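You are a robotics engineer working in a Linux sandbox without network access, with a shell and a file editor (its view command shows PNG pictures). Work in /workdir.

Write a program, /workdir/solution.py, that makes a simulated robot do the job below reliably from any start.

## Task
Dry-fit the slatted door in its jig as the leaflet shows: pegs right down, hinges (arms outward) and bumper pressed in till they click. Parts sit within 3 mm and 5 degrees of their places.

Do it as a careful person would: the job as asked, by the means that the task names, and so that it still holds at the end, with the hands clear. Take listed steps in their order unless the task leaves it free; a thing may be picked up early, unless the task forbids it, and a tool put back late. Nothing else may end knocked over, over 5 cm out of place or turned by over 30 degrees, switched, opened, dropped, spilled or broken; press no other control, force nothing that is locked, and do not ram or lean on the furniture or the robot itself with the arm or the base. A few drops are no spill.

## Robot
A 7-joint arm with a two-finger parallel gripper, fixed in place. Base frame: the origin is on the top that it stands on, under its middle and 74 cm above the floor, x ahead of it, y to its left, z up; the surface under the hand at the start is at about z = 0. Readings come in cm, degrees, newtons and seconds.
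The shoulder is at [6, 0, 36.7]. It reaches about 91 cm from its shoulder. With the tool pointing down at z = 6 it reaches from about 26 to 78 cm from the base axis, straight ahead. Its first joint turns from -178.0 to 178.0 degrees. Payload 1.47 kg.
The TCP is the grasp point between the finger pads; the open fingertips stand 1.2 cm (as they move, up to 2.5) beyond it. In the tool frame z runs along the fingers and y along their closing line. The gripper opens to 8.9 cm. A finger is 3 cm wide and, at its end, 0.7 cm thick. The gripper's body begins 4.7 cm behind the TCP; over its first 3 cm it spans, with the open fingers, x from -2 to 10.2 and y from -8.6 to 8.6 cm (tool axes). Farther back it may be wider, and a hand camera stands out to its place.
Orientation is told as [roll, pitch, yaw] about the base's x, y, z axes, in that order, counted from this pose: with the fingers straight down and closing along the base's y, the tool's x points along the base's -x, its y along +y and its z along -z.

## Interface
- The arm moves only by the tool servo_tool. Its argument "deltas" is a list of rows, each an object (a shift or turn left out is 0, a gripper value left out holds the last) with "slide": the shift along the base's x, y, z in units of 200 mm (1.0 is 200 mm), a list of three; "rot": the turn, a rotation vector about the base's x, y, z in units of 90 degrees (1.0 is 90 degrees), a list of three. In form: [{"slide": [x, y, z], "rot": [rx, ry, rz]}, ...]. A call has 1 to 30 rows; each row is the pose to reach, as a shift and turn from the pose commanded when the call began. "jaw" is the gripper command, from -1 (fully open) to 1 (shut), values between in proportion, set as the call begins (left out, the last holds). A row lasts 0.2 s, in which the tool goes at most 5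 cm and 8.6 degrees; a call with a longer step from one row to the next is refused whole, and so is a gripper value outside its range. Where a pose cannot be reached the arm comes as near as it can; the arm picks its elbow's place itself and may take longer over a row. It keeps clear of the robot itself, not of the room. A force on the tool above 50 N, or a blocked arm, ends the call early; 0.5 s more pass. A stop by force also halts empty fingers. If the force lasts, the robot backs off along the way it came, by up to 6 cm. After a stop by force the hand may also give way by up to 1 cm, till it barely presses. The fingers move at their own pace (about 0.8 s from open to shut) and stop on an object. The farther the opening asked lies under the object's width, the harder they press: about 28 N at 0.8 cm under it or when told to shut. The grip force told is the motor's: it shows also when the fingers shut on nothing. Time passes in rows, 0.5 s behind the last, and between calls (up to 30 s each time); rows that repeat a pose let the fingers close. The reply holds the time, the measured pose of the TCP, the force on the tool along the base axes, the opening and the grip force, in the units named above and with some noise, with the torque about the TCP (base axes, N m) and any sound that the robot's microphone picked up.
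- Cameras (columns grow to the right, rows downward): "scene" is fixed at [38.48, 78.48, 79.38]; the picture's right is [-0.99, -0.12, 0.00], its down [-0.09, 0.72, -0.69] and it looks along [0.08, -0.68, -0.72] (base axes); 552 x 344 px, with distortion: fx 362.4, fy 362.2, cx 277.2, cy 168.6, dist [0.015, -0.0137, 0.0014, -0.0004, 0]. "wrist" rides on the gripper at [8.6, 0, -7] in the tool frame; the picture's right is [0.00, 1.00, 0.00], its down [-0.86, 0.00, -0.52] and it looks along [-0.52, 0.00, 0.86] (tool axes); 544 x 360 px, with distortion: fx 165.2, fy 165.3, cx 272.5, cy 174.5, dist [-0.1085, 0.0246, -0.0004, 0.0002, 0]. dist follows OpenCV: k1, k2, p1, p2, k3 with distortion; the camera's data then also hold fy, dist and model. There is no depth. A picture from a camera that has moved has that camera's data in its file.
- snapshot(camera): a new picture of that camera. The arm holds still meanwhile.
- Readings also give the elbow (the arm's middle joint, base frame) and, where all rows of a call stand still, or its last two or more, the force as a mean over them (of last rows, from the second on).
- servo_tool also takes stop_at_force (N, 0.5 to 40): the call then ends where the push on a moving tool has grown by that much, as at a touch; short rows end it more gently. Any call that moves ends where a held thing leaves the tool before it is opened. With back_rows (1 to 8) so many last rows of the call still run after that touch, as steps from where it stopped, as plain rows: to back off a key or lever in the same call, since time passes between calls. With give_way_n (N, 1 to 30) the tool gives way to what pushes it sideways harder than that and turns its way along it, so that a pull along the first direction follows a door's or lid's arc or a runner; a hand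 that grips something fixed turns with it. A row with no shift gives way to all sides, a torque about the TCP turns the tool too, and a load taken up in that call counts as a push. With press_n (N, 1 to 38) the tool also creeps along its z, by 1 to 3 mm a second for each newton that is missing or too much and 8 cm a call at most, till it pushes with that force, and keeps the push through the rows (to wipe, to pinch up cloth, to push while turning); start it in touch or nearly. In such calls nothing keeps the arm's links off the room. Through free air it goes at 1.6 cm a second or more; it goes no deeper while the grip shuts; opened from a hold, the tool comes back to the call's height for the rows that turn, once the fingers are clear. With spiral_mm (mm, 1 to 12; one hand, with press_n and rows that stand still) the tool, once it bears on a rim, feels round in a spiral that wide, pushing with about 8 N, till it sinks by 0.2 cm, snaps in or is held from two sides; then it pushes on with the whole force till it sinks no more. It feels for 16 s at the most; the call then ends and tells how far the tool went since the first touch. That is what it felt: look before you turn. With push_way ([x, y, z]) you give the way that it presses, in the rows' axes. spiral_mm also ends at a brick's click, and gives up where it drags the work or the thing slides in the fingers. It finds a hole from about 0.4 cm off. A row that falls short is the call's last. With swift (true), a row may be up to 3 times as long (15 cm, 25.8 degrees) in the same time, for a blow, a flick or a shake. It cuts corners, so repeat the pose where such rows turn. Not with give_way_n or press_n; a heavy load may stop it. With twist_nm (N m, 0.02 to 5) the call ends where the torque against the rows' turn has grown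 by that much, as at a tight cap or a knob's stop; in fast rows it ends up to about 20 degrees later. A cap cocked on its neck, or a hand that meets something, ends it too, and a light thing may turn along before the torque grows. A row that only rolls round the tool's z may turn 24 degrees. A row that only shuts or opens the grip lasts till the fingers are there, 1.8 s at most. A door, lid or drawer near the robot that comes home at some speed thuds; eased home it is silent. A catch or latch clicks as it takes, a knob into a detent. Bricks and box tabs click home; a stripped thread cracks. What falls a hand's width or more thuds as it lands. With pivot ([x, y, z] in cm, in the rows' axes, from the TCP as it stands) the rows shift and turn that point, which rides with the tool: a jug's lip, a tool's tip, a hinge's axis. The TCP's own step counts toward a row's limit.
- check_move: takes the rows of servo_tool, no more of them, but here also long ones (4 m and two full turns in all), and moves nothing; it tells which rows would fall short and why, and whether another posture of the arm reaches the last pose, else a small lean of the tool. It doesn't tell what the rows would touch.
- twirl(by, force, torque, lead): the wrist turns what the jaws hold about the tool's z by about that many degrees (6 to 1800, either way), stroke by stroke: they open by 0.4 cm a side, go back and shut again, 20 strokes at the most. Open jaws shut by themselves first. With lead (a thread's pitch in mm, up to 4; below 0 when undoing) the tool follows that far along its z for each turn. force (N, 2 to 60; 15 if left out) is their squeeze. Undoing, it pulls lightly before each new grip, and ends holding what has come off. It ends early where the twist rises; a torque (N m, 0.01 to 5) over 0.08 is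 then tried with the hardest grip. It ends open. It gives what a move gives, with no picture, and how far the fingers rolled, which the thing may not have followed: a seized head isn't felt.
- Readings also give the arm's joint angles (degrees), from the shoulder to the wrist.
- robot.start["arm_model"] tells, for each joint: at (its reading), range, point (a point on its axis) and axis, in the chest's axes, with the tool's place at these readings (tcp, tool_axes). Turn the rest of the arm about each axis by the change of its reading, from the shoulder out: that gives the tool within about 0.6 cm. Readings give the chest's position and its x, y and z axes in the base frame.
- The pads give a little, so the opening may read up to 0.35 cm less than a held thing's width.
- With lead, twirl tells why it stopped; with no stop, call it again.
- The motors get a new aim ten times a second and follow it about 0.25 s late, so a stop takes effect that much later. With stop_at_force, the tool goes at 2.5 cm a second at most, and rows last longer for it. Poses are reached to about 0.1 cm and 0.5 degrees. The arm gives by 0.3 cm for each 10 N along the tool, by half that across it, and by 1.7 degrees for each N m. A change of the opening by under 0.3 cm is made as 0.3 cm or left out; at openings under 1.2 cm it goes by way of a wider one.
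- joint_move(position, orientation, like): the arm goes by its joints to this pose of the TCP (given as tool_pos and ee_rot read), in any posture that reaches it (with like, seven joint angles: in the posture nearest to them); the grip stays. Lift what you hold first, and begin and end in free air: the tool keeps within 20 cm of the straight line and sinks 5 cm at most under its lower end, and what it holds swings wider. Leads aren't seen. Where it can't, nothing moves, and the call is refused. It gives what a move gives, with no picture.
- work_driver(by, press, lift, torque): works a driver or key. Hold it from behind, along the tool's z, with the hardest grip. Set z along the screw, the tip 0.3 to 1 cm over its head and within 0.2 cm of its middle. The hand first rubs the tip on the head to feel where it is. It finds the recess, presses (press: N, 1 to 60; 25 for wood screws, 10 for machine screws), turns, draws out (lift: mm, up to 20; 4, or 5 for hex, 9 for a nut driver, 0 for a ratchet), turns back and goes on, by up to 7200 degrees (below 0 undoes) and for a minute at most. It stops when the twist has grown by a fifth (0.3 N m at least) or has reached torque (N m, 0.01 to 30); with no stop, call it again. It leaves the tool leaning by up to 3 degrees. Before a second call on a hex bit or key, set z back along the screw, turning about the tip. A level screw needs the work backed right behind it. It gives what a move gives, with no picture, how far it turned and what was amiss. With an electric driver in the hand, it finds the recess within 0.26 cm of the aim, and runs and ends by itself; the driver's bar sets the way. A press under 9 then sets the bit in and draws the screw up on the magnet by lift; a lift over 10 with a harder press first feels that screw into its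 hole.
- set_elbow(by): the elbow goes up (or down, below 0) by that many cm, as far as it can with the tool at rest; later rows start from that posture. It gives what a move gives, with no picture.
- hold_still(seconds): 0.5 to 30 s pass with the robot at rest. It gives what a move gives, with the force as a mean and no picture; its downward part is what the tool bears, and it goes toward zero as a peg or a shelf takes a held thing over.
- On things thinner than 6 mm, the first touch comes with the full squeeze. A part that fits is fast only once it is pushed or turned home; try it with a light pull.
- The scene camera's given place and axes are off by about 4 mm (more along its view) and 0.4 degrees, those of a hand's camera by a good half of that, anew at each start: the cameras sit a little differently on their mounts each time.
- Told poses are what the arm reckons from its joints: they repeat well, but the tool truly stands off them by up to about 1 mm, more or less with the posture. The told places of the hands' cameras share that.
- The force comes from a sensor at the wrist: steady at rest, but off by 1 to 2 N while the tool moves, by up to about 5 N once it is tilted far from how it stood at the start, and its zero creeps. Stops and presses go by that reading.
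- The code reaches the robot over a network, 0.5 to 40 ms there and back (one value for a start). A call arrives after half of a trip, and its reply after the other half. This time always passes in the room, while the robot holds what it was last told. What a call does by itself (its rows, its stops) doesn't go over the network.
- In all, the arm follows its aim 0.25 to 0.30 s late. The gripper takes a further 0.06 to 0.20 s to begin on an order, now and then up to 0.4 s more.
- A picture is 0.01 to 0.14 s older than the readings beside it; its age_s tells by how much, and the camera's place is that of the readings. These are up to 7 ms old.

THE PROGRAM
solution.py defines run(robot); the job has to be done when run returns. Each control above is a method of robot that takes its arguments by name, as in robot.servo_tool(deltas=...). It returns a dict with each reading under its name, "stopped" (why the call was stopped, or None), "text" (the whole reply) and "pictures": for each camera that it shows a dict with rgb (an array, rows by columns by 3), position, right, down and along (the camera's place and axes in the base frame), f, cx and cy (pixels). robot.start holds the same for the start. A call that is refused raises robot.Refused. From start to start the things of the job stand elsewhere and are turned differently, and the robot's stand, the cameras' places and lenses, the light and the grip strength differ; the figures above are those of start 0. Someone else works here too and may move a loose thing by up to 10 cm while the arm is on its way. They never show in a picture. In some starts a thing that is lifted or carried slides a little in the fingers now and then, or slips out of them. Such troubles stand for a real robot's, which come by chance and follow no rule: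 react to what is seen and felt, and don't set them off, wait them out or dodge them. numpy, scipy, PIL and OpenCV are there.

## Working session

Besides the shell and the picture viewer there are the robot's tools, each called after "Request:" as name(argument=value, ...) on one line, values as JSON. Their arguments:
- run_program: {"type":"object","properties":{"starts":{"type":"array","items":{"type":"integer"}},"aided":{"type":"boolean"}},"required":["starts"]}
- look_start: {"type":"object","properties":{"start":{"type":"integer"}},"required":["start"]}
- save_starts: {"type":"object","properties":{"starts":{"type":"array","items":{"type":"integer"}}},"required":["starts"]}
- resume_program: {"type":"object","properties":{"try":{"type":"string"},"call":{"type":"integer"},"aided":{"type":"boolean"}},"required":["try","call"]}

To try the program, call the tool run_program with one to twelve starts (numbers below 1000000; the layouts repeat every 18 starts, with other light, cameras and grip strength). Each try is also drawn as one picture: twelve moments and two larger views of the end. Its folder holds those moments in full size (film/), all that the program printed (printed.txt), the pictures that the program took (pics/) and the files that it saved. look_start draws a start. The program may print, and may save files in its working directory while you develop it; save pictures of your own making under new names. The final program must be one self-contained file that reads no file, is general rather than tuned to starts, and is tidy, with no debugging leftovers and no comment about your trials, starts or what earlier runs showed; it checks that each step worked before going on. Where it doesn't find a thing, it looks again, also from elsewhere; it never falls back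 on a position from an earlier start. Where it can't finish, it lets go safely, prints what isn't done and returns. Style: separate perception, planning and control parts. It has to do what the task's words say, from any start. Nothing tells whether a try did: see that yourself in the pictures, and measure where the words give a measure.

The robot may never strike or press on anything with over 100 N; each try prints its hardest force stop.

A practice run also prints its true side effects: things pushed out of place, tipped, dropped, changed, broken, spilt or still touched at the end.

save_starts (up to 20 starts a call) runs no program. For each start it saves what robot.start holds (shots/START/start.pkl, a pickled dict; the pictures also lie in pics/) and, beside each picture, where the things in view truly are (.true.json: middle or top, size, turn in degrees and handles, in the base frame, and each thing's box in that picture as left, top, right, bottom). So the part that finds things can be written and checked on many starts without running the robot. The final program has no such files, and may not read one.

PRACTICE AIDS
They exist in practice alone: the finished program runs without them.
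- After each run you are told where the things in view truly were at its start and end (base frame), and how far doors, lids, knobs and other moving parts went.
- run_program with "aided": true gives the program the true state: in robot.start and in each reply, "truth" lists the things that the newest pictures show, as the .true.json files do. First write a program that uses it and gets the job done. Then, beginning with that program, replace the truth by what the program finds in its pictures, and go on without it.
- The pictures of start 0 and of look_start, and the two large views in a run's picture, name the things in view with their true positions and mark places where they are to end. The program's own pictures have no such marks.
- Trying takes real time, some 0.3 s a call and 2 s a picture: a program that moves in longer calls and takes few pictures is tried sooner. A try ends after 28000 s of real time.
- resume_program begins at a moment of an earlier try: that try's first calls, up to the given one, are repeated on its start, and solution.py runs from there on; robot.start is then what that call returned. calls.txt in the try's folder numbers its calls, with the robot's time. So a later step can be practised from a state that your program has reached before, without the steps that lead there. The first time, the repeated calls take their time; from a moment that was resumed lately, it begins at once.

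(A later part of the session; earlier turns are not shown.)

Request:
run_program(starts=[121,113,115,1003,1021,1012,1013,1010,1024,1030], aided=true)

```text
start 121: the program ran to its end; ended at 85 s after 37 calls; force stops 0; side effects: none; picture: runs/033_start121/film.png
truly, at the start (base frame, cm): door jig middle [40.0, 26.0, 1.4], turned 90.0 degrees; hinge stile middle [40.2, -2.8, 2.1], turned 93.0 degrees; bumper stile middle [39.8, 5.2, 2.1], turned 93.0 degrees; half-lap rail middle [33.6, -10.2, 2.1], turned -177.0 degrees; half-lap rail middle [33.5, -20.8, 2.1], turned -159.0 degrees; walnut slat middle [32.8, 46.0, 1.8], turned -180.0 degrees; walnut slat middle [32.8, 51.0, 1.8], turned -180.0 degrees; walnut slat middle [32.8, 56.0, 1.8], turned -180.0 degrees; walnut slat middle [32.8, 61.0, 1.8], turned -180.0 degrees; walnut slat middle [32.8, 66.0, 1.8], turned -180.0 degrees; corner peg middle [44.5, 46.0, 3.0], turned 90.0 degrees; corner peg middle [44.5, 50.0, 3.0], turned 90.0 degrees; corner peg middle [44.5, 54.0, 3.0], turned 90.0 degrees; corner peg middle [44.5, 58.0, 3.0], turned 90.0 degrees; press-in hinge middle [51.5, 48.7, 4.5], turned 90.0 degrees; press-in hinge middle [51.5, 57.7, 4.5], turned 90.0 degrees
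truly, at the end (base frame, cm): door jig middle [40.0, 26.0, 1.4], turned 90.0 degrees; hinge stile middle [40.2, -2.8, 2.1], turned 93.0 degrees; bumper stile middle [39.8, 5.2, 2.1], turned 93.0 degrees; half-lap rail middle [33.6, -10.2, 2.1], turned -177.0 degrees; half-lap rail middle [33.5, -20.8, 2.1], turned -159.0 degrees; walnut slat middle [32.8, 46.0, 1.8], turned -180.0 degrees; walnut slat middle [32.8, 51.0, 1.8], turned -180.0 degrees; walnut slat middle [32.8, 56.0, 1.8], turned -180.0 degrees; walnut slat middle [32.8, 61.0, 1.8], turned -180.0 degrees; walnut slat middle [32.8, 66.0, 1.8], turned -180.0 degrees; corner peg middle [44.5, 46.0, 3.0], turned 90.0 degrees; corner peg middle [44.5, 50.0, 3.0], turned 90.0 degrees; corner peg middle [44.5, 54.0, 3.0], turned 90.0 degrees; corner peg middle [44.5, 58.0, 3.0], turned 90.0 degrees; press-in hinge middle [51.5, 48.7, 4.5], turned 90.0 degrees; press-in hinge middle [51.5, 57.7, 4.5], turned 90.0 degrees
Done: the door is dry-fitted.
calls 37 real 174 cpu 21 setbacks 0

start 113: the program ran to its end; ended at 158 s after 45 calls; force stops 0; side effects: none; picture: runs/033_start113/film.png
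truly, at the start (base frame, cm): door jig middle [30.0, -24.0, 1.4], turned 90.0 degrees; hinge stile middle [27.9, -52.4, 2.1], turned 89.0 degrees; bumper stile middle [28.0, -44.4, 2.1], turned 89.0 degrees; half-lap rail middle [25.7, -60.2, 2.1], turned 179.0 degrees; half-lap rail middle [26.7, -68.1, 2.1], turned -10.0 degrees; walnut slat middle [22.8, -4.0, 1.8], turned 180.0 degrees; walnut slat middle [22.8, 1.0, 1.8], turned 180.0 degrees; walnut slat middle [22.8, 6.0, 1.8], turned 180.0 degrees; walnut slat middle [22.8, 11.0, 1.8], turned 180.0 degrees; walnut slat middle [22.8, 16.0, 1.8], turned 180.0 degrees; corner peg middle [34.5, -4.0, 3.0], turned 90.0 degrees; corner peg middle [34.5, 0.0, 3.0], turned 90.0 degrees; corner peg middle [34.5, 4.0, 3.0], turned 90.0 degrees; corner peg middle [34.5, 8.0, 3.0], turned 90.0 degrees; press-in hinge middle [48.4, -4.9, 2.2], turned 0.0 degrees; press-in hinge middle [41.5, 7.7, 4.5], turned 90.0 degrees
truly, at the end (base frame, cm): door jig middle [30.0, -24.0, 1.4], turned 90.0 degrees; hinge stile middle [27.9, -52.4, 2.1], turned 89.0 degrees; bumper stile middle [28.0, -44.4, 2.1], turned 89.0 degrees; half-lap rail middle [25.7, -60.2, 2.1], turned 179.0 degrees; half-lap rail middle [26.7, -68.1, 2.1], turned -10.0 degrees; walnut slat middle [22.8, -4.0, 1.8], turned 180.0 degrees; walnut slat middle [22.8, 1.0, 1.8], turned 180.0 degrees; walnut slat middle [22.8, 6.0, 1.8], turned 180.0 degrees; walnut slat middle [22.8, 11.0, 1.8], turned 180.0 degrees; walnut slat middle [22.8, 16.0, 1.8], turned 180.0 degrees; corner peg middle [34.5, -4.0, 3.0], turned 90.0 degrees; corner peg middle [34.5, 0.0, 3.0], turned 90.0 degrees; corner peg middle [34.5, 4.0, 3.0], turned 90.0 degrees; corner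 peg middle [34.5, 8.0, 3.0], turned 90.0 degrees; press-in hinge middle [48.4, -4.9, 2.2], turned 0.0 degrees; press-in hinge middle [41.5, 7.7, 4.5], turned 90.0 degrees
Done: the door is dry-fitted.
calls 45 real 308 cpu 54 setbacks 0

start 115: the program ran to its end; ended at 80 s after 37 calls; force stops 0; side effects: none; picture: runs/033_start115/film.png
truly, at the start (base frame, cm): door jig middle [48.8, 7.8, 1.4], turned 135.0 degrees; hinge stile middle [68.2, -13.8, 2.1], turned 132.0 degrees; bumper stile middle [62.9, -7.9, 2.1], turned 132.0 degrees; half-lap rail middle [72.0, -21.0, 2.1], turned -138.0 degrees; half-lap rail middle [77.0, -26.5, 2.1], turned -138.0 degrees; walnut slat middle [29.6, 16.8, 1.8], turned -135.0 degrees; walnut slat middle [26.0, 20.4, 1.8], turned -135.0 degrees; walnut slat middle [22.5, 23.9, 1.8], turned -135.0 degrees; walnut slat middle [19.0, 27.4, 1.8], turned -135.0 degrees; walnut slat middle [15.4, 31.0, 1.8], turned -135.0 degrees; corner peg middle [37.8, 25.1, 3.0], turned 135.0 degrees; corner peg middle [35.0, 27.9, 3.0], turned 135.0 degrees; corner peg middle [32.2, 30.8, 3.0], turned 135.0 degrees; corner peg middle [29.4, 33.6, 3.0], turned 135.0 degrees; press-in hinge middle [40.9, 32.0, 4.5], turned 135.0 degrees; press-in hinge middle [34.5, 38.3, 4.5], turned 135.0 degrees
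truly, at the end (base frame, cm): door jig middle [48.8, 7.8, 1.4], turned 135.0 degrees; hinge stile middle [68.2, -13.8, 2.1], turned 132.0 degrees; bumper stile middle [62.9, -7.9, 2.1], turned 132.0 degrees; half-lap rail middle [72.0, -21.0, 2.1], turned -138.0 degrees; half-lap rail middle [77.0, -26.5, 2.1], turned -138.0 degrees; walnut slat middle [29.6, 16.8, 1.8], turned -135.0 degrees; walnut slat middle [26.0, 20.4, 1.8], turned -135.0 degrees; walnut slat middle [22.5, 23.9, 1.8], turned -135.0 degrees; walnut slat middle [19.0, 27.4, 1.8], turned -135.0 degrees; walnut slat middle [15.4, 31.0, 1.8], turned -135.0 degrees; corner peg middle [37.8, 25.1, 3.0], turned 135.0 degrees; corner peg middle [35.0, 27.9, 3.0], turned 135.0 degrees; corner peg middle [32.2, 30.8, 3.0], turned 135.0 degrees; corner peg middle [29.4, 33.6, 3.0], turned 135.0 degrees; press-in hinge middle [40.9, 32.0, 4.5], turned 135.0 degrees; press-in hinge middle [34.5, 38.3, 4.5], turned 135.0 degrees
Done: the door is dry-fitted.
calls 37 real 140 cpu 16 setbacks 0

start 1003: the program ran to its end; ended at 89 s after 37 calls; force stops 0; side effects: none; picture: runs/033_start1003/film.png
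truly, at the start (base frame, cm): door jig middle [40.0, 26.0, 1.4], turned 90.0 degrees; hinge stile middle [40.2, -2.8, 2.1], turned 93.0 degrees; bumper stile middle [39.8, 5.2, 2.1], turned 93.0 degrees; half-lap rail middle [33.6, -10.2, 2.1], turned -177.0 degrees; half-lap rail middle [33.5, -20.8, 2.1], turned -159.0 degrees; walnut slat middle [32.8, 46.0, 1.8], turned -180.0 degrees; walnut slat middle [32.8, 51.0, 1.8], turned -180.0 degrees; walnut slat middle [32.8, 56.0, 1.8], turned -180.0 degrees; walnut slat middle [32.8, 61.0, 1.8], turned -180.0 degrees; walnut slat middle [32.8, 66.0, 1.8], turned -180.0 degrees; corner peg middle [44.5, 46.0, 3.0], turned 90.0 degrees; corner peg middle [44.5, 50.0, 3.0], turned 90.0 degrees; corner peg middle [44.5, 54.0, 3.0], turned 90.0 degrees; corner peg middle [44.5, 58.0, 3.0], turned 90.0 degrees; press-in hinge middle [51.5, 48.7, 4.5], turned 90.0 degrees; press-in hinge middle [51.5, 57.7, 4.5], turned 90.0 degrees
truly, at the end (base frame, cm): door jig middle [40.0, 26.0, 1.4], turned 90.0 degrees; hinge stile middle [40.2, -2.8, 2.1], turned 93.0 degrees; bumper stile middle [39.8, 5.2, 2.1], turned 93.0 degrees; half-lap rail middle [33.6, -10.2, 2.1], turned -177.0 degrees; half-lap rail middle [33.5, -20.8, 2.1], turned -159.0 degrees; walnut slat middle [32.8, 46.0, 1.8], turned -180.0 degrees; walnut slat middle [32.8, 51.0, 1.8], turned -180.0 degrees; walnut slat middle [32.8, 56.0, 1.8], turned -180.0 degrees; walnut slat middle [32.8, 61.0, 1.8], turned -180.0 degrees; walnut slat middle [32.8, 66.0, 1.8], turned -180.0 degrees; corner peg middle [44.5, 46.0, 3.0], turned 90.0 degrees; corner peg middle [44.5, 50.0, 3.0], turned 90.0 degrees; corner peg middle [44.5, 54.0, 3.0], turned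 90.0 degrees; corner peg middle [44.5, 58.0, 3.0], turned 90.0 degrees; press-in hinge middle [51.5, 48.7, 4.5], turned 90.0 degrees; press-in hinge middle [51.5, 57.7, 4.5], turned 90.0 degrees
Done: the door is dry-fitted.
calls 37 real 191 cpu 25 setbacks 0

start 1021: the program ran to its end; ended at 90 s after 37 calls; force stops 0; side effects: none; picture: runs/033_start1021/film.png
truly, at the start (base frame, cm): door jig middle [40.0, 26.0, 1.4], turned 90.0 degrees; hinge stile middle [40.2, -2.8, 2.1], turned 93.0 degrees; bumper stile middle [39.8, 5.2, 2.1], turned 93.0 degrees; half-lap rail middle [33.6, -10.2, 2.1], turned -177.0 degrees; half-lap rail middle [33.5, -20.8, 2.1], turned -159.0 degrees; walnut slat middle [32.8, 46.0, 1.8], turned -180.0 degrees; walnut slat middle [32.8, 51.0, 1.8], turned -180.0 degrees; walnut slat middle [32.8, 56.0, 1.8], turned -180.0 degrees; walnut slat middle [32.8, 61.0, 1.8], turned -180.0 degrees; walnut slat middle [32.8, 66.0, 1.8], turned -180.0 degrees; corner peg middle [44.5, 46.0, 3.0], turned 90.0 degrees; corner peg middle [44.5, 50.0, 3.0], turned 90.0 degrees; corner peg middle [44.5, 54.0, 3.0], turned 90.0 degrees; corner peg middle [44.5, 58.0, 3.0], turned 90.0 degrees; press-in hinge middle [51.5, 48.7, 4.5], turned 90.0 degrees; press-in hinge middle [51.5, 57.7, 4.5], turned 90.0 degrees
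truly, at the end (base frame, cm): door jig middle [40.0, 26.0, 1.4], turned 90.0 degrees; hinge stile middle [40.2, -2.8, 2.1], turned 93.0 degrees; bumper stile middle [39.8, 5.2, 2.1], turned 93.0 degrees; half-lap rail middle [33.6, -10.2, 2.1], turned -177.0 degrees; half-lap rail middle [33.5, -20.8, 2.1], turned -159.0 degrees; walnut slat middle [32.8, 46.0, 1.8], turned -180.0 degrees; walnut slat middle [32.8, 51.0, 1.8], turned -180.0 degrees; walnut slat middle [32.8, 56.0, 1.8], turned -180.0 degrees; walnut slat middle [32.8, 61.0, 1.8], turned -180.0 degrees; walnut slat middle [32.8, 66.0, 1.8], turned -180.0 degrees; corner peg middle [44.5, 46.0, 3.0], turned 90.0 degrees; corner peg middle [44.5, 50.0, 3.0], turned 90.0 degrees; corner peg middle [44.5, 54.0, 3.0], turned 90.0 degrees; corner peg middle [44.5, 58.0, 3.0], turned 90.0 degrees; press-in hinge middle [51.5, 48.7, 4.5], turned 90.0 degrees; press-in hinge middle [51.5, 57.7, 4.5], turned 90.0 degrees
Done: the door is dry-fitted.
calls 37 real 183 cpu 26 setbacks 0

start 1012: the program ran to its end; ended at 149 s after 50 calls; force stops 0; side effects: none; picture: runs/033_start1012/film.png
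truly, at the start (base frame, cm): door jig middle [52.3, 11.3, 1.4], turned 135.0 degrees; hinge stile middle [72.4, -8.1, 2.1], turned 135.0 degrees; bumper stile middle [66.8, -2.4, 2.1], turned 135.0 degrees; half-lap rail middle [76.5, -15.0, 2.1], turned -135.0 degrees; half-lap rail middle [81.8, -20.3, 2.1], turned -135.0 degrees; walnut slat middle [34.8, 20.2, 1.8], turned -147.0 degrees; walnut slat middle [29.6, 23.9, 1.8], turned -135.0 degrees; walnut slat middle [26.0, 27.4, 1.8], turned -135.0 degrees; walnut slat middle [22.5, 31.0, 1.8], turned -135.0 degrees; walnut slat middle [19.0, 34.5, 1.8], turned -135.0 degrees; press-in hinge middle [51.6, 37.9, 2.1], turned 18.0 degrees; press-in hinge middle [38.1, 41.9, 4.5], turned 135.0 degrees; push-in bumper middle [35.1, 50.6, 2.0], turned -35.0 degrees; slat parts board middle [31.1, 32.5, 1.3], turned 135.0 degrees
truly, at the end (base frame, cm): door jig middle [52.3, 11.3, 1.4], turned 135.0 degrees; hinge stile middle [72.4, -8.1, 2.1], turned 135.0 degrees; bumper stile middle [66.8, -2.4, 2.1], turned 135.0 degrees; half-lap rail middle [76.5, -15.0, 2.1], turned -135.0 degrees; half-lap rail middle [81.8, -20.3, 2.1], turned -135.0 degrees; walnut slat middle [34.8, 20.2, 1.8], turned -147.0 degrees; walnut slat middle [29.6, 23.9, 1.8], turned -135.0 degrees; walnut slat middle [26.0, 27.4, 1.8], turned -135.0 degrees; walnut slat middle [22.5, 31.0, 1.8], turned -135.0 degrees; walnut slat middle [19.0, 34.5, 1.8], turned -135.0 degrees; corner peg middle [41.4, 28.6, 3.0], turned 135.0 degrees; corner peg middle [38.5, 31.5, 3.0], turned 135.0 degrees; corner peg middle [35.7, 34.3, 3.0], turned 135.0 degrees; press-in hinge middle [51.6, 37.9, 2.1], turned 18.0 degrees; press-in hinge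 middle [38.1, 41.9, 4.5], turned 135.0 degrees; push-in bumper middle [35.1, 50.6, 2.0], turned -35.0 degrees
Done: the door is dry-fitted.
calls 50 real 284 cpu 53 setbacks 0

start 1013: the program ran to its end; ended at 147 s after 45 calls; force stops 0; side effects: none; picture: runs/033_start1013/film.png
truly, at the start (base frame, cm): door jig middle [30.0, -24.0, 1.4], turned 90.0 degrees; hinge stile middle [27.9, -52.4, 2.1], turned 89.0 degrees; bumper stile middle [28.0, -44.4, 2.1], turned 89.0 degrees; half-lap rail middle [25.7, -60.2, 2.1], turned 179.0 degrees; half-lap rail middle [26.7, -68.1, 2.1], turned -10.0 degrees; walnut slat middle [22.8, -4.0, 1.8], turned 180.0 degrees; walnut slat middle [22.8, 1.0, 1.8], turned 180.0 degrees; walnut slat middle [22.8, 6.0, 1.8], turned 180.0 degrees; walnut slat middle [22.8, 11.0, 1.8], turned 180.0 degrees; walnut slat middle [22.8, 16.0, 1.8], turned 180.0 degrees; corner peg middle [34.5, -4.0, 3.0], turned 90.0 degrees; corner peg middle [34.5, 0.0, 3.0], turned 90.0 degrees; corner peg middle [34.5, 4.0, 3.0], turned 90.0 degrees; corner peg middle [34.5, 8.0, 3.0], turned 90.0 degrees; press-in hinge middle [48.4, -4.9, 2.2], turned 0.0 degrees; press-in hinge middle [41.5, 7.7, 4.5], turned 90.0 degrees
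truly, at the end (base frame, cm): door jig middle [30.0, -24.0, 1.4], turned 90.0 degrees; hinge stile middle [27.9, -52.4, 2.1], turned 89.0 degrees; bumper stile middle [28.0, -44.4, 2.1], turned 89.0 degrees; half-lap rail middle [25.7, -60.2, 2.1], turned 179.0 degrees; half-lap rail middle [26.7, -68.1, 2.1], turned -10.0 degrees; walnut slat middle [22.8, -4.0, 1.8], turned 180.0 degrees; walnut slat middle [22.8, 1.0, 1.8], turned 180.0 degrees; walnut slat middle [22.8, 6.0, 1.8], turned 180.0 degrees; walnut slat middle [22.8, 11.0, 1.8], turned 180.0 degrees; walnut slat middle [22.8, 16.0, 1.8], turned 180.0 degrees; corner peg middle [34.5, -4.0, 3.0], turned 90.0 degrees; corner peg middle [34.5, 0.0, 3.0], turned 90.0 degrees; corner peg middle [34.5, 4.0, 3.0], turned 90.0 degrees; corner peg middle [34.5, 8.0, 3.0], turned 90.0 degrees; press-in hinge middle [48.4, -4.9, 2.2], turned 0.0 degrees; press-in hinge middle [41.5, 7.7, 4.5], turned 90.0 degrees
Done: the door is dry-fitted.
calls 45 real 293 cpu 43 setbacks 0

start 1010: the program ran to its end; ended at 144 s after 51 calls; force stops 0; side effects: none; picture: runs/033_start1010/film.png
truly, at the start (base frame, cm): door jig middle [52.3, 11.3, 1.4], turned 135.0 degrees; hinge stile middle [72.4, -8.1, 2.1], turned 135.0 degrees; bumper stile middle [66.8, -2.4, 2.1], turned 135.0 degrees; half-lap rail middle [76.5, -15.0, 2.1], turned -135.0 degrees; half-lap rail middle [85.4, -21.5, 2.0], turned 66.0 degrees; walnut slat middle [33.1, 20.4, 1.8], turned -135.0 degrees; walnut slat middle [29.6, 23.9, 1.8], turned -135.0 degrees; walnut slat middle [26.0, 27.4, 1.8], turned -135.0 degrees; walnut slat middle [22.5, 31.0, 1.8], turned -135.0 degrees; walnut slat middle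 [19.0, 34.5, 1.8], turned -135.0 degrees; corner peg middle [41.4, 28.6, 3.0], turned 135.0 degrees; corner peg middle [38.5, 31.5, 3.0], turned 135.0 degrees; corner peg middle [35.7, 34.3, 3.0], turned 135.0 degrees; corner peg middle [32.9, 37.1, 3.0], turned 135.0 degrees; press-in hinge middle [53.1, 37.3, 1.9], turned 19.0 degrees; press-in hinge middle [38.1, 41.9, 4.5], turned 135.0 degrees
truly, at the end (base frame, cm): door jig middle [52.3, 11.3, 1.4], turned 135.0 degrees; hinge stile middle [72.4, -8.1, 2.1], turned 135.0 degrees; bumper stile middle [66.8, -2.4, 2.1], turned 135.0 degrees; half-lap rail middle [76.5, -15.0, 2.1], turned -135.0 degrees; half-lap rail middle [85.4, -21.5, 2.0], turned 66.0 degrees; walnut slat middle [33.1, 20.4, 1.8], turned -135.0 degrees; walnut slat middle [29.6, 23.9, 1.8], turned -135.0 degrees; walnut slat middle [26.0, 27.4, 1.8], turned -135.0 degrees; walnut slat middle [22.5, 31.0, 1.8], turned -135.0 degrees; walnut slat middle [19.0, 34.5, 1.8], turned -135.0 degrees; corner peg middle [41.4, 28.6, 3.0], turned 135.0 degrees; corner peg middle [38.5, 31.5, 3.0], turned 135.0 degrees; corner peg middle [35.7, 34.3, 3.0], turned 135.0 degrees; press-in hinge middle [53.1, 37.3, 1.9], turned 19.0 degrees; press-in hinge middle [38.1, 41.9, 4.5], turned 135.0 degrees; push-in bumper middle [39.7, 54.2, 0.8], turned -154.0 degrees
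Done: the door is dry-fitted.
calls 51 real 265 cpu 48 setbacks 0

start 1024: the program ran to its end; ended at 156 s after 50 calls; force stops 0; side effects: none; picture: runs/033_start1024/film.png
truly, at the start (base frame, cm): door jig middle [45.0, -19.0, 1.4], turned 90.0 degrees; hinge stile middle [44.0, -47.4, 2.1], turned 89.0 degrees; bumper stile middle [44.1, -39.4, 2.1], turned 89.0 degrees; half-lap rail middle [41.9, -55.2, 2.1], turned 179.0 degrees; half-lap rail middle [50.3, -65.9, 2.1], turned -22.0 degrees; walnut slat middle [37.8, 1.0, 1.8], turned -180.0 degrees; walnut slat middle [37.8, 6.0, 1.8], turned -180.0 degrees; walnut slat middle [37.8, 11.0, 1.8], turned -180.0 degrees; walnut slat middle [37.8, 16.0, 1.8], turned -180.0 degrees; walnut slat middle [37.8, 21.0, 1.8], turned -180.0 degrees; corner peg middle [49.5, 1.0, 3.0], turned 90.0 degrees; corner peg middle [49.5, 5.0, 3.0], turned 90.0 degrees; corner peg middle [49.5, 9.0, 3.0], turned 90.0 degrees; corner peg middle [49.5, 13.0, 3.0], turned 90.0 degrees; press-in hinge middle [55.0, -3.1, 2.4], turned -103.0 degrees; press-in hinge middle [62.6, 13.8, 2.1], turned -12.0 degrees
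truly, at the end (base frame, cm): door jig middle [45.0, -19.0, 1.4], turned 90.0 degrees; hinge stile middle [44.0, -47.4, 2.1], turned 89.0 degrees; bumper stile middle [44.1, -39.4, 2.1], turned 89.0 degrees; half-lap rail middle [41.9, -55.2, 2.1], turned 179.0 degrees; half-lap rail middle [50.3, -65.9, 2.1], turned -22.0 degrees; walnut slat middle [37.8, 1.0, 1.8], turned -180.0 degrees; walnut slat middle [37.8, 6.0, 1.8], turned -180.0 degrees; walnut slat middle [37.8, 11.0, 1.8], turned -180.0 degrees; walnut slat middle [37.8, 16.0, 1.8], turned -180.0 degrees; walnut slat middle [37.8, 21.0, 1.8], turned -180.0 degrees; corner peg middle [49.5, 1.0, 3.0], turned 90.0 degrees; corner peg middle [49.5, 5.0, 3.0], turned 90.0 degrees; corner peg middle [49.5, 9.0, 3.0], turned 90.0 degrees; corner peg middle [49.5, 13.0, 3.0], turned 90.0 degrees; press-in hinge middle [55.0, -3.1, 2.4], turned -103.0 degrees; press-in hinge middle [62.6, 13.8, 2.1], turned -12.0 degrees
Done: the door is dry-fitted.
calls 50 real 294 cpu 51 setbacks 0

start 1030: the program ran to its end; ended at 154 s after 51 calls; force stops 0; side effects: none; picture: runs/033_start1030/film.png
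truly, at the start (base frame, cm): door jig middle [52.3, 11.3, 1.4], turned 135.0 degrees; hinge stile middle [72.4, -8.1, 2.1], turned 135.0 degrees; bumper stile middle [66.8, -2.4, 2.1], turned 135.0 degrees; half-lap rail middle [76.5, -15.0, 2.1], turned -135.0 degrees; half-lap rail middle [81.8, -20.3, 2.1], turned -135.0 degrees; walnut slat middle [34.8, 20.2, 1.8], turned -147.0 degrees; walnut slat middle [29.6, 23.9, 1.8], turned -135.0 degrees; walnut slat middle [26.0, 27.4, 1.8], turned -135.0 degrees; walnut slat middle [22.5, 31.0, 1.8], turned -135.0 degrees; walnut slat middle [19.0, 34.5, 1.8], turned -135.0 degrees; press-in hinge middle [51.6, 37.9, 2.1], turned 18.0 degrees; press-in hinge middle [38.1, 41.9, 4.5], turned 135.0 degrees; push-in bumper middle [35.1, 50.6, 2.0], turned -35.0 degrees; slat parts board middle [31.1, 32.5, 1.3], turned 135.0 degrees
truly, at the end (base frame, cm): door jig middle [52.3, 11.3, 1.4], turned 135.0 degrees; hinge stile middle [72.4, -8.1, 2.1], turned 135.0 degrees; bumper stile middle [66.8, -2.4, 2.1], turned 135.0 degrees; half-lap rail middle [76.5, -15.0, 2.1], turned -135.0 degrees; half-lap rail middle [81.8, -20.3, 2.1], turned -135.0 degrees; walnut slat middle [34.8, 20.2, 1.8], turned -147.0 degrees; walnut slat middle [29.6, 23.9, 1.8], turned -135.0 degrees; walnut slat middle [26.0, 27.4, 1.8], turned -135.0 degrees; walnut slat middle [22.5, 31.0, 1.8], turned -135.0 degrees; walnut slat middle [19.0, 34.5, 1.8], turned -135.0 degrees; corner peg middle [41.4, 28.6, 3.0], turned 135.0 degrees; corner peg middle [38.5, 31.5, 3.0], turned 135.0 degrees; corner peg middle [35.7, 34.3, 3.0], turned 135.0 degrees; press-in hinge middle [51.6, 37.9, 2.1], turned 18.0 degrees; press-in hinge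 middle [38.1, 41.9, 4.5], turned 135.0 degrees; slat parts board middle [31.1, 32.5, 1.3], turned 135.0 degrees
Done: the door is dry-fitted.
calls 51 real 291 cpu 55 setbacks 0
```

```bash
cd /workdir; ls runs | tail -30; grep "jig\|TRUTH\|inspect" runs/033_start*/log.txt | cut -c1-260 | head -120
```

```text
027_start38
027_start40
027_start43
027_start59
028_start28
028_start30
028_start35
028_start63
028_start69
028_start77
029_start28
030_start113
030_start114
030_start115
030_start116
030_start121
030_start124
032_start113
032_start115
032_start121
033_start1003
033_start1010
033_start1012
033_start1013
033_start1021
033_start1024
033_start1030
033_start113
033_start115
033_start121
runs/033_start1003/log.txt:2 jig in scene [40.42 26.17 0.00 | 0.0 0.0 92.2] 0.61 0.96
runs/033_start1003/log.txt:9 jig seen [39.89 26.24 -0.22 | 0.0 0.3 89.9] 0.68 0.89
runs/033_start1003/log.txt:9 jig seen [40.18 25.91 -0.26 | -0.3 -0.3 89.9] 0.65 0.90
runs/033_start1003/log.txt:9 jig seen [40.23 25.76 -0.21 | 0.5 -0.1 89.9] 0.65 0.92
runs/033_start1003/log.txt:29 jig [39.95 25.91 -0.00 | 0.1 -0.1 90.0] mount [0.22 -0.00 -0.18 | -0.4 0.0 -0.1] ['[30.07 -0.01 -0.02 | -0.2 0.0 -0.0]', '[-38.44 -0.61 0.03 | -0.1 0.1 3.0]']
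runs/033_start1003/log.txt:29 TRUTH bumper (37.0, -15.4, 1.9)
runs/033_start1003/log.txt:36 inspect bumper 0.56(37.0,-15.6,2.0 T89) 0.55(37.0,-15.6,2.0 T90) 0.55(37.0,-15.6,2.0 T91)
runs/033_start1010/log.txt:2 jig in scene [52.73 11.55 0.00 | 0.0 -0.0 134.5] 0.68 0.87
runs/033_start1010/log.txt:9 jig seen [52.68 11.73 0.14 | 0.4 0.4 135.1] 0.72 0.86
runs/033_start1010/log.txt:9 jig seen [51.84 11.76 0.25 | -0.3 -0.2 135.0] 0.71 0.91
runs/033_start1010/log.txt:9 jig seen [51.77 11.17 0.15 | -0.3 -0.0 135.1] 0.63 0.87
runs/033_start1010/log.txt:29 jig [52.27 11.26 -0.00 | 0.1 -0.1 135.0] mount [0.26 0.36 0.61 | -0.1 0.1 -0.0] ['[30.01 -0.04 -0.05 | -0.1 0.2 -0.1]', '[-37.53 -0.58 0.08 | -0.1 0.1 -0.6]']
runs/033_start1010/log.txt:29 TRUTH bumper (39.4, -20.9, 0.8)
runs/033_start1010/log.txt:37 inspect bumper 0.64(39.2,-21.5,0.8 T79) 0.29(39.6,-21.6,0.9 T177) 0.25(39.4,-21.5,0.9 T63)
runs/033_start1010/log.txt:37 TRUTH bumper (39.9, -15.7, 2.0)
runs/033_start1010/log.txt:44 inspect bumper 0.13(40.1,-17.2,1.1 T10) 0.12(38.4,-16.0,1.2 T63) 0.11(38.3,-15.9,2.0 T175)
runs/033_start1010/log.txt:44 TRUTH {'name': 'press-in hinge', 'centre': [53.1, 37.3, 1.9], 'size': [3.3, 4.6, 6.1], 'yaw': 19.0, 'tilt': 79, 'foot_top_z': [-0.9, 4.8]}
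runs/033_start1010/log.txt:50 inspect hinge 0.51(17.8,-19.0,1.9 T80) 0.50(17.8,-19.0,1.9 T77) 0.50(17.8,-19.0,1.9 T80)
runs/033_start1012/log.txt:2 jig in scene [51.81 11.09 -0.00 | 0.0 -0.0 135.3] 0.63 0.95
runs/033_start1012/log.txt:9 jig seen [52.29 11.56 -0.13 | -0.5 -0.0 134.7] 0.63 0.85
runs/033_start1012/log.txt:9 jig seen [52.00 11.31 -0.27 | -0.0 0.1 135.1] 0.67 0.82
runs/033_start1012/log.txt:9 jig seen [52.31 11.25 -0.23 | 0.4 0.5 134.8] 0.66 0.88
runs/033_start1012/log.txt:29 jig [52.30 11.38 0.01 | -0.0 -0.1 135.0] mount [0.11 0.15 -0.17 | 0.1 0.2 0.1] ['[29.96 0.03 -0.09 | -0.0 0.2 0.0]', '[-37.47 -0.56 0.08 | 0.0 0.1 0.0]']
runs/033_start1012/log.txt:29 TRUTH bumper (39.4, -20.9, 0.8)
runs/033_start1012/log.txt:36 inspect bumper 0.09(41.8,-20.7,0.5 T68) 0.09(39.7,-17.5,0.6 T89) 0.07(36.4,-21.7,0.9 T61)
runs/033_start1012/log.txt:36 TRUTH bumper (39.9, -15.7, 2.0)
runs/033_start1012/log.txt:43 inspect bumper 0.48(39.9,-15.6,1.8 T90) 0.40(39.9,-15.6,1.8 T104) 0.34(39.9,-15.6,1.5 T32)
runs/033_start1012/log.txt:43 TRUTH {'name': 'press-in hinge', 'centre': [51.6, 37.9, 2.1], 'size': [3.3, 4.6, 6.1], 'yaw': 18.0, 'tilt': 88, 'foot_top_z': [-0.8, 5.0]}
runs/033_start1012/log.txt:49 inspect hinge 0.41(19.3,-18.3,2.1 T87) 0.41(19.3,-18.3,2.1 T87) 0.27(19.4,-17.7,1.5 T93)
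runs/033_start1013/log.txt:2 jig in scene [29.54 -23.92 0.00 | 0.0 0.0 89.9] 0.69 0.88
runs/033_start1013/log.txt:10 jig seen [30.14 -24.05 -0.13 | -0.1 0.0 89.7] 0.62 0.78
runs/033_start1013/log.txt:10 jig seen [29.88 -23.70 -0.20 | -0.2 0.3 90.0] 0.67 0.80
runs/033_start1013/log.txt:10 jig seen [29.69 -24.02 -0.28 | -0.2 -0.9 90.0] 0.65 0.79
runs/033_start1013/log.txt:31 jig [29.95 -23.98 0.01 | 0.1 -0.0 89.8] mount [0.15 0.23 -0.09 | -0.1 -0.2 0.0] ['[29.97 0.07 -0.02 | -0.1 0.1 0.1]', '[-37.95 2.16 -0.01 | -0.1 -0.0 -0.5]']
runs/033_start1013/log.txt:31 TRUTH bumper (39.9, -16.0, 2.0)
runs/033_start1013/log.txt:37 inspect bumper 0.59(39.8,-15.9,1.9 T87) 0.24(39.8,-15.0,1.9 T93) 0.24(39.7,-15.4,2.2 T178)
runs/033_start1013/log.txt:37 TRUTH {'name': 'press-in hinge', 'centre': [48.4, -4.9, 2.2], 'size': [3.3, 4.6, 6.1], 'yaw': 0.0, 'tilt': 74, 'foot_top_z': [-0.4, 4.8]}
runs/033_start1013/log.txt:44 inspect hinge 0.47(19.1,-18.3,2.1 T75) 0.47(19.1,-18.3,2.1 T75) 0.47(19.1,-18.3,2.1 T75)
runs/033_start1021/log.txt:2 jig in scene [41.09 25.40 0.00 | 0.0 0.0 90.1] 0.72 0.93
runs/033_start1021/log.txt:9 jig seen [40.14 25.91 -0.15 | 0.2 0.5 89.8] 0.72 0.73
runs/033_start1021/log.txt:9 jig seen [40.12 26.09 -0.13 | -0.1 0.0 89.8] 0.69 0.72
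runs/033_start1021/log.txt:9 jig seen [40.01 26.17 -0.14 | 0.0 0.4 89.6] 0.70 0.64
runs/033_start1021/log.txt:29 jig [40.02 25.99 0.02 | -0.0 -0.0 90.0] mount [-0.16 0.01 -0.08 | -0.1 0.1 -0.1] ['[29.96 -0.00 -0.05 | 0.0 0.1 0.0]', '[-38.31 -0.57 -0.00 | 0.0 0.0 2.8]']
runs/033_start1021/log.txt:29 TRUTH bumper (37.0, -15.4, 1.9)
runs/033_start1021/log.txt:36 inspect bumper 0.69(36.9,-15.6,1.9 T89) 0.43(37.4,-15.9,1.6 T26) 0.40(37.2,-15.8,1.9 T63)
runs/033_start1024/log.txt:2 jig in scene [45.49 -20.02 0.00 | -0.0 0.0 89.6] 0.77 0.91
runs/033_start1024/log.txt:9 jig seen [45.04 -18.97 -0.11 | -0.3 -0.2 89.9] 0.70 0.83
runs/033_start1024/log.txt:9 jig seen [44.94 -18.94 -0.16 | -0.1 -0.0 90.0] 0.69 0.78
runs/033_start1024/log.txt:9 jig seen [45.04 -18.97 -0.12 | 0.3 0.5 89.9] 0.68 0.86
runs/033_start1024/log.txt:29 jig [45.02 -18.99 0.00 | -0.1 -0.1 90.0] mount [-0.13 0.02 -0.10 | -0.1 0.3 0.1] ['[30.00 -0.00 -0.05 | -0.0 0.1 -0.0]', '[-29.55 1.04 0.03 | 0.1 0.1 -0.2]']
runs/033_start1024/log.txt:29 TRUTH bumper (37.0, -20.9, 0.8)
runs/033_start1024/log.txt:36 inspect bumper 0.67(37.1,-20.1,0.6 T84) 0.32(36.8,-19.9,0.9 T175) 0.22(36.9,-20.0,0.9 T61)
runs/033_start1024/log.txt:36 TRUTH {'name': 'press-in hinge', 'centre': [55.0, -3.1, 2.4], 'size': [3.3, 4.6, 6.1], 'yaw': -103.0, 'tilt': 96, 'foot_top_z': [-0.3, 5.1]}
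runs/033_start1024/log.txt:42 inspect hinge 0.50(15.9,-10.0,2.3 T97) 0.37(15.4,-9.7,1.7 T96) 0.35(15.7,-9.9,2.0 T101)
runs/033_start1024/log.txt:42 TRUTH {'name': 'press-in hinge', 'centre': [62.6, 13.8, 2.1], 'size': [3.3, 4.6, 6.1], 'yaw': -12.0, 'tilt': 77, 'foot_top_z': [-1.2, 5.3]}
runs/033_start1024/log.txt:49 inspect hinge 0.52(32.8,-17.5,2.0 T77) 0.52(32.8,-17.5,2.1 T75) 0.31(32.5,-16.9,2.0 T80)
runs/033_start1030/log.txt:2 jig in scene [51.78 10.62 -0.00 | 0.0 0.0 134.8] 0.74 0.90
runs/033_start1030/log.txt:9 jig seen [52.19 11.21 -0.11 | -0.2 0.0 134.7] 0.66 0.66
runs/033_start1030/log.txt:9 jig seen [52.11 11.14 -0.20 | -0.0 0.3 135.1] 0.72 0.66
runs/033_start1030/log.txt:9 jig seen [52.34 11.18 -0.18 | 0.3 0.5 134.9] 0.72 0.74
runs/033_start1030/log.txt:29 jig [52.24 11.20 0.01 | 0.1 -0.1 134.8] mount [0.04 0.09 -0.13 | 0.1 -0.0 0.2] ['[29.94 0.06 -0.07 | -0.1 0.2 0.0]', '[-37.44 -0.53 0.04 | -0.1 0.1 0.0]']
runs/033_start1030/log.txt:29 TRUTH bumper (39.4, -20.9, 0.8)
runs/033_start1030/log.txt:37 inspect bumper 0.16(40.7,-17.2,0.6 T9) 0.13(40.0,-17.3,0.7 T94) 0.13(40.8,-17.5,0.7 T97)
runs/033_start1030/log.txt:37 TRUTH bumper (39.9, -15.7, 2.0)
runs/033_start1030/log.txt:44 inspect bumper 0.48(39.9,-15.7,1.9 T94) 0.48(39.9,-15.6,1.9 T91) 0.19(40.3,-15.4,2.0 T68)
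runs/033_start1030/log.txt:44 TRUTH {'name': 'press-in hinge', 'centre': [51.6, 37.9, 2.1], 'size': [3.3, 4.6, 6.1], 'yaw': 18.0, 'tilt': 88, 'foot_top_z': [-0.8, 5.0]}
runs/033_start1030/log.txt:50 inspect hinge 0.50(19.4,-18.2,2.1 T88) 0.49(19.4,-18.2,2.0 T90) 0.26(18.3,-19.7,2.2 T76)
runs/033_start113/log.txt:2 jig in scene [29.65 -24.33 0.00 | 0.0 0.0 90.3] 0.72 0.96
runs/033_start113/log.txt:10 jig seen [30.33 -23.78 -0.44 | -0.2 0.3 90.2] 0.60 0.89
runs/033_start113/log.txt:10 jig seen [29.82 -23.36 -0.18 | 0.1 -0.7 90.2] 0.47 0.84
runs/033_start113/log.txt:10 jig seen [30.09 -24.29 -0.08 | -0.0 -0.5 90.1] 0.41 0.80
runs/033_start113/log.txt:31 jig [30.00 -23.99 0.00 | 0.0 -0.0 89.9] mount [0.22 0.27 -0.54 | -0.2 0.0 0.4] ['[30.01 0.05 -0.02 | 0.0 0.1 0.0]', '[-37.97 2.21 0.00 | -0.0 0.0 -0.4]']
runs/033_start113/log.txt:31 TRUTH bumper (39.9, -16.0, 2.0)
runs/033_start113/log.txt:37 inspect bumper 0.54(39.8,-16.0,1.9 T87) 0.53(39.8,-16.0,1.9 T86) 0.29(39.9,-15.8,2.1 T156)
runs/033_start113/log.txt:37 TRUTH {'name': 'press-in hinge', 'centre': [48.4, -4.9, 2.2], 'size': [3.3, 4.6, 6.1], 'yaw': 0.0, 'tilt': 74, 'foot_top_z': [-0.4, 4.8]}
runs/033_start113/log.txt:44 inspect hinge 0.50(19.1,-18.3,2.2 T75) 0.50(19.1,-18.3,2.2 T76) 0.50(19.1,-18.3,2.2 T75)
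runs/033_start115/log.txt:2 jig in scene [48.20 8.05 -0.00 | -0.0 -0.0 134.8] 0.78 0.93
runs/033_start115/log.txt:9 jig seen [48.91 7.95 -0.32 | -0.6 -0.1 134.5] 0.56 0.84
runs/033_start115/log.txt:9 jig seen [48.59 7.95 -0.27 | -0.3 -0.5 135.2] 0.55 0.81
runs/033_start115/log.txt:9 jig seen [48.58 7.66 -0.31 | 0.4 -0.2 134.8] 0.55 0.92
runs/033_start115/log.txt:29 jig [48.80 7.80 0.02 | 0.0 -0.0 135.0] mount [0.05 0.14 -0.41 | -0.4 0.3 0.0] ['[30.01 0.02 -0.08 | -0.1 0.0 0.0]', '[-26.94 1.49 -0.01 | -0.0 0.0 -2.0]']
runs/033_start115/log.txt:29 TRUTH bumper (35.3, -18.1, 1.0)
runs/033_start115/log.txt:36 inspect bumper 0.66(35.2,-18.1,1.0 T178) 0.39(35.2,-18.5,0.5 T57) 0.37(34.9,-17.9,0.6 T63)
runs/033_start121/log.txt:2 jig in scene [40.82 27.37 -0.00 | -0.0 -0.0 89.9] 0.69 0.75
runs/033_start121/log.txt:9 jig seen [39.78 25.97 -0.16 | 0.2 0.4 89.8] 0.70 0.59
runs/033_start121/log.txt:9 jig seen [40.06 25.82 -0.12 | -0.2 -0.1 89.8] 0.71 0.61
runs/033_start121/log.txt:9 jig seen [40.25 25.99 -0.27 | -0.3 -0.1 90.2] 0.68 0.56
runs/033_start121/log.txt:29 jig [40.01 26.08 -0.01 | 0.1 -0.0 89.8] mount [0.14 -0.22 -0.25 | -0.1 -0.1 -0.1] ['[29.99 0.05 -0.01 | -0.1 0.0 0.1]', '[-38.30 -0.65 0.02 | -0.1 0.0 2.8]']
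runs/033_start121/log.txt:29 TRUTH bumper (37.0, -15.4, 1.9)
runs/033_start121/log.txt:36 inspect bumper 0.42(36.9,-15.6,1.4 T76) 0.36(37.1,-15.6,1.6 T67) 0.26(36.4,-15.4,2.1 T171)
```

```bash
cd /workdir; cat x_collect.py; cat st.py; wc -l src/*.py
```

```text
_truth = {}
_read0 = Arm._read
def _read1(self, reply):
    for t in reply.get('truth') or []:
        _truth[t['name'], *np.round(t.get('centre', (0, 0, 0)))] = t
    _read0(self, reply)
Arm._read = _read1
def _assemble(self):
    self.scout.survey(); b = self.bench
    snap('survey', [], [], b)
    for t in list(_truth.values()):
        kind = {'press-in hinge': HINGES}.get(t['name'])
        for c, p in [([72.4, -8.1], (39.4, -20.9, 0.8)), ([72.4, -8.1], (39.9, -15.7, 2.0)), ([27.9, -52.4], (39.9, -16.0, 2.0)), ([68.2, -13.8], (35.3, -18.1, 1.0)), ([40.2, -2.8], (37.0, -15.4, 1.9)), ([44.0, -47.4], (37.0, -20.9, 0.8))]:
            if t['name'] == 'hinge stile' and np.linalg.norm(np.array(t['centre'][:2]) - c) < 0.3:
                b.parts = [q for q in b.parts if q.kind is not BUMPERS]; log('TRUTH bumper', p)
                self.scout.inspect(BUMPERS, b.at(*p) + (0.3, -0.2, 0), 3.5)
        if kind and (kind is BUMPERS or t.get('tilt', 0) > 20):
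            c = np.array(t['centre']); log('TRUTH', t)
            b.parts = [p for p in b.parts if np.linalg.norm(p.middle - c) > 2]
            self.scout.inspect(kind, c + (0.4, -0.3, 0), 3.5)
    import json; json.dump(list(_truth.values()), open('truth.json', 'w'))
Job.assemble = _assemble
from dv import *
def log(*a): print(*a)
def brief(bench, parts): return ' '.join('%.2f(%.1f,%.1f,%.1f T%.0f)' % (c.score, *apply(inverse(bench.jig.pose), c.middle), lean(c.pose[:3, 2])) for c in parts)
def picmap(run):
    calls=[l.split() for l in open(run+'/calls.txt')]
    snaps=[int(c[0]) for c in calls if len(c)>3 and c[3]=='snapshot']
    files=sorted((f for f in glob.glob(run+'/pics/*.png') if not os.path.basename(f).startswith('000')),key=lambda f:int(os.path.basename(f).split('_')[0]))
    return dict(zip(snaps[-len(files):],files))
def load(run,call):
    run=glob.glob('/workdir/runs/%s*'%run)[0]; pm=picmap(run)
    s=pickle.load(open(run+'/s%04d.pkl'%call,'rb'))
    m=Mount(); m.pose,m.grey=s['mount'],s['grey']
    b=Bench(); b.jig=Body(JIG,s['jig']); b.origin=s['jig']; b.boards=[Body(SLAT_BOARD if k else FRAME_BOARD,p) for k,p in s['boards']]
    K={k.name:k for k in KINDS}
    for n,p,seat,lev in s['parts']:
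        q=Part(K[n],p); q.is_level=lev; b.parts.append(q)
        if seat is not None: q.seat=b.seats[seat]; q.seat.part=q
    focus=[next((q for q in b.parts if np.allclose(q.pose,p)),None) or Part(K[n],p) for n,p in s['focus']]
    V=[]
    for v in s['views']:
        w=View(loadpic(pm[v['call']]),m,v['tool'],v['opening']); w.drift=v['drift']; V.append(w)
    return b,V,focus
def rel(b,p): return ps(inverse(b.jig.pose)@(p.pose if hasattr(p,'pose') else p))
   106 src/00_base.py
   156 src/10_shape.py
    87 src/12_parts.py
   260 src/20_view.py
   181 src/25_search.py
   341 src/30_bench.py
   106 src/40_kin.py
    24 src/45_room.py
    79 src/48_grasps.py
   268 src/50_plan.py
   138 src/60_arm.py
   193 src/65_scout.py
   387 src/70_job.py
  2326 total
```

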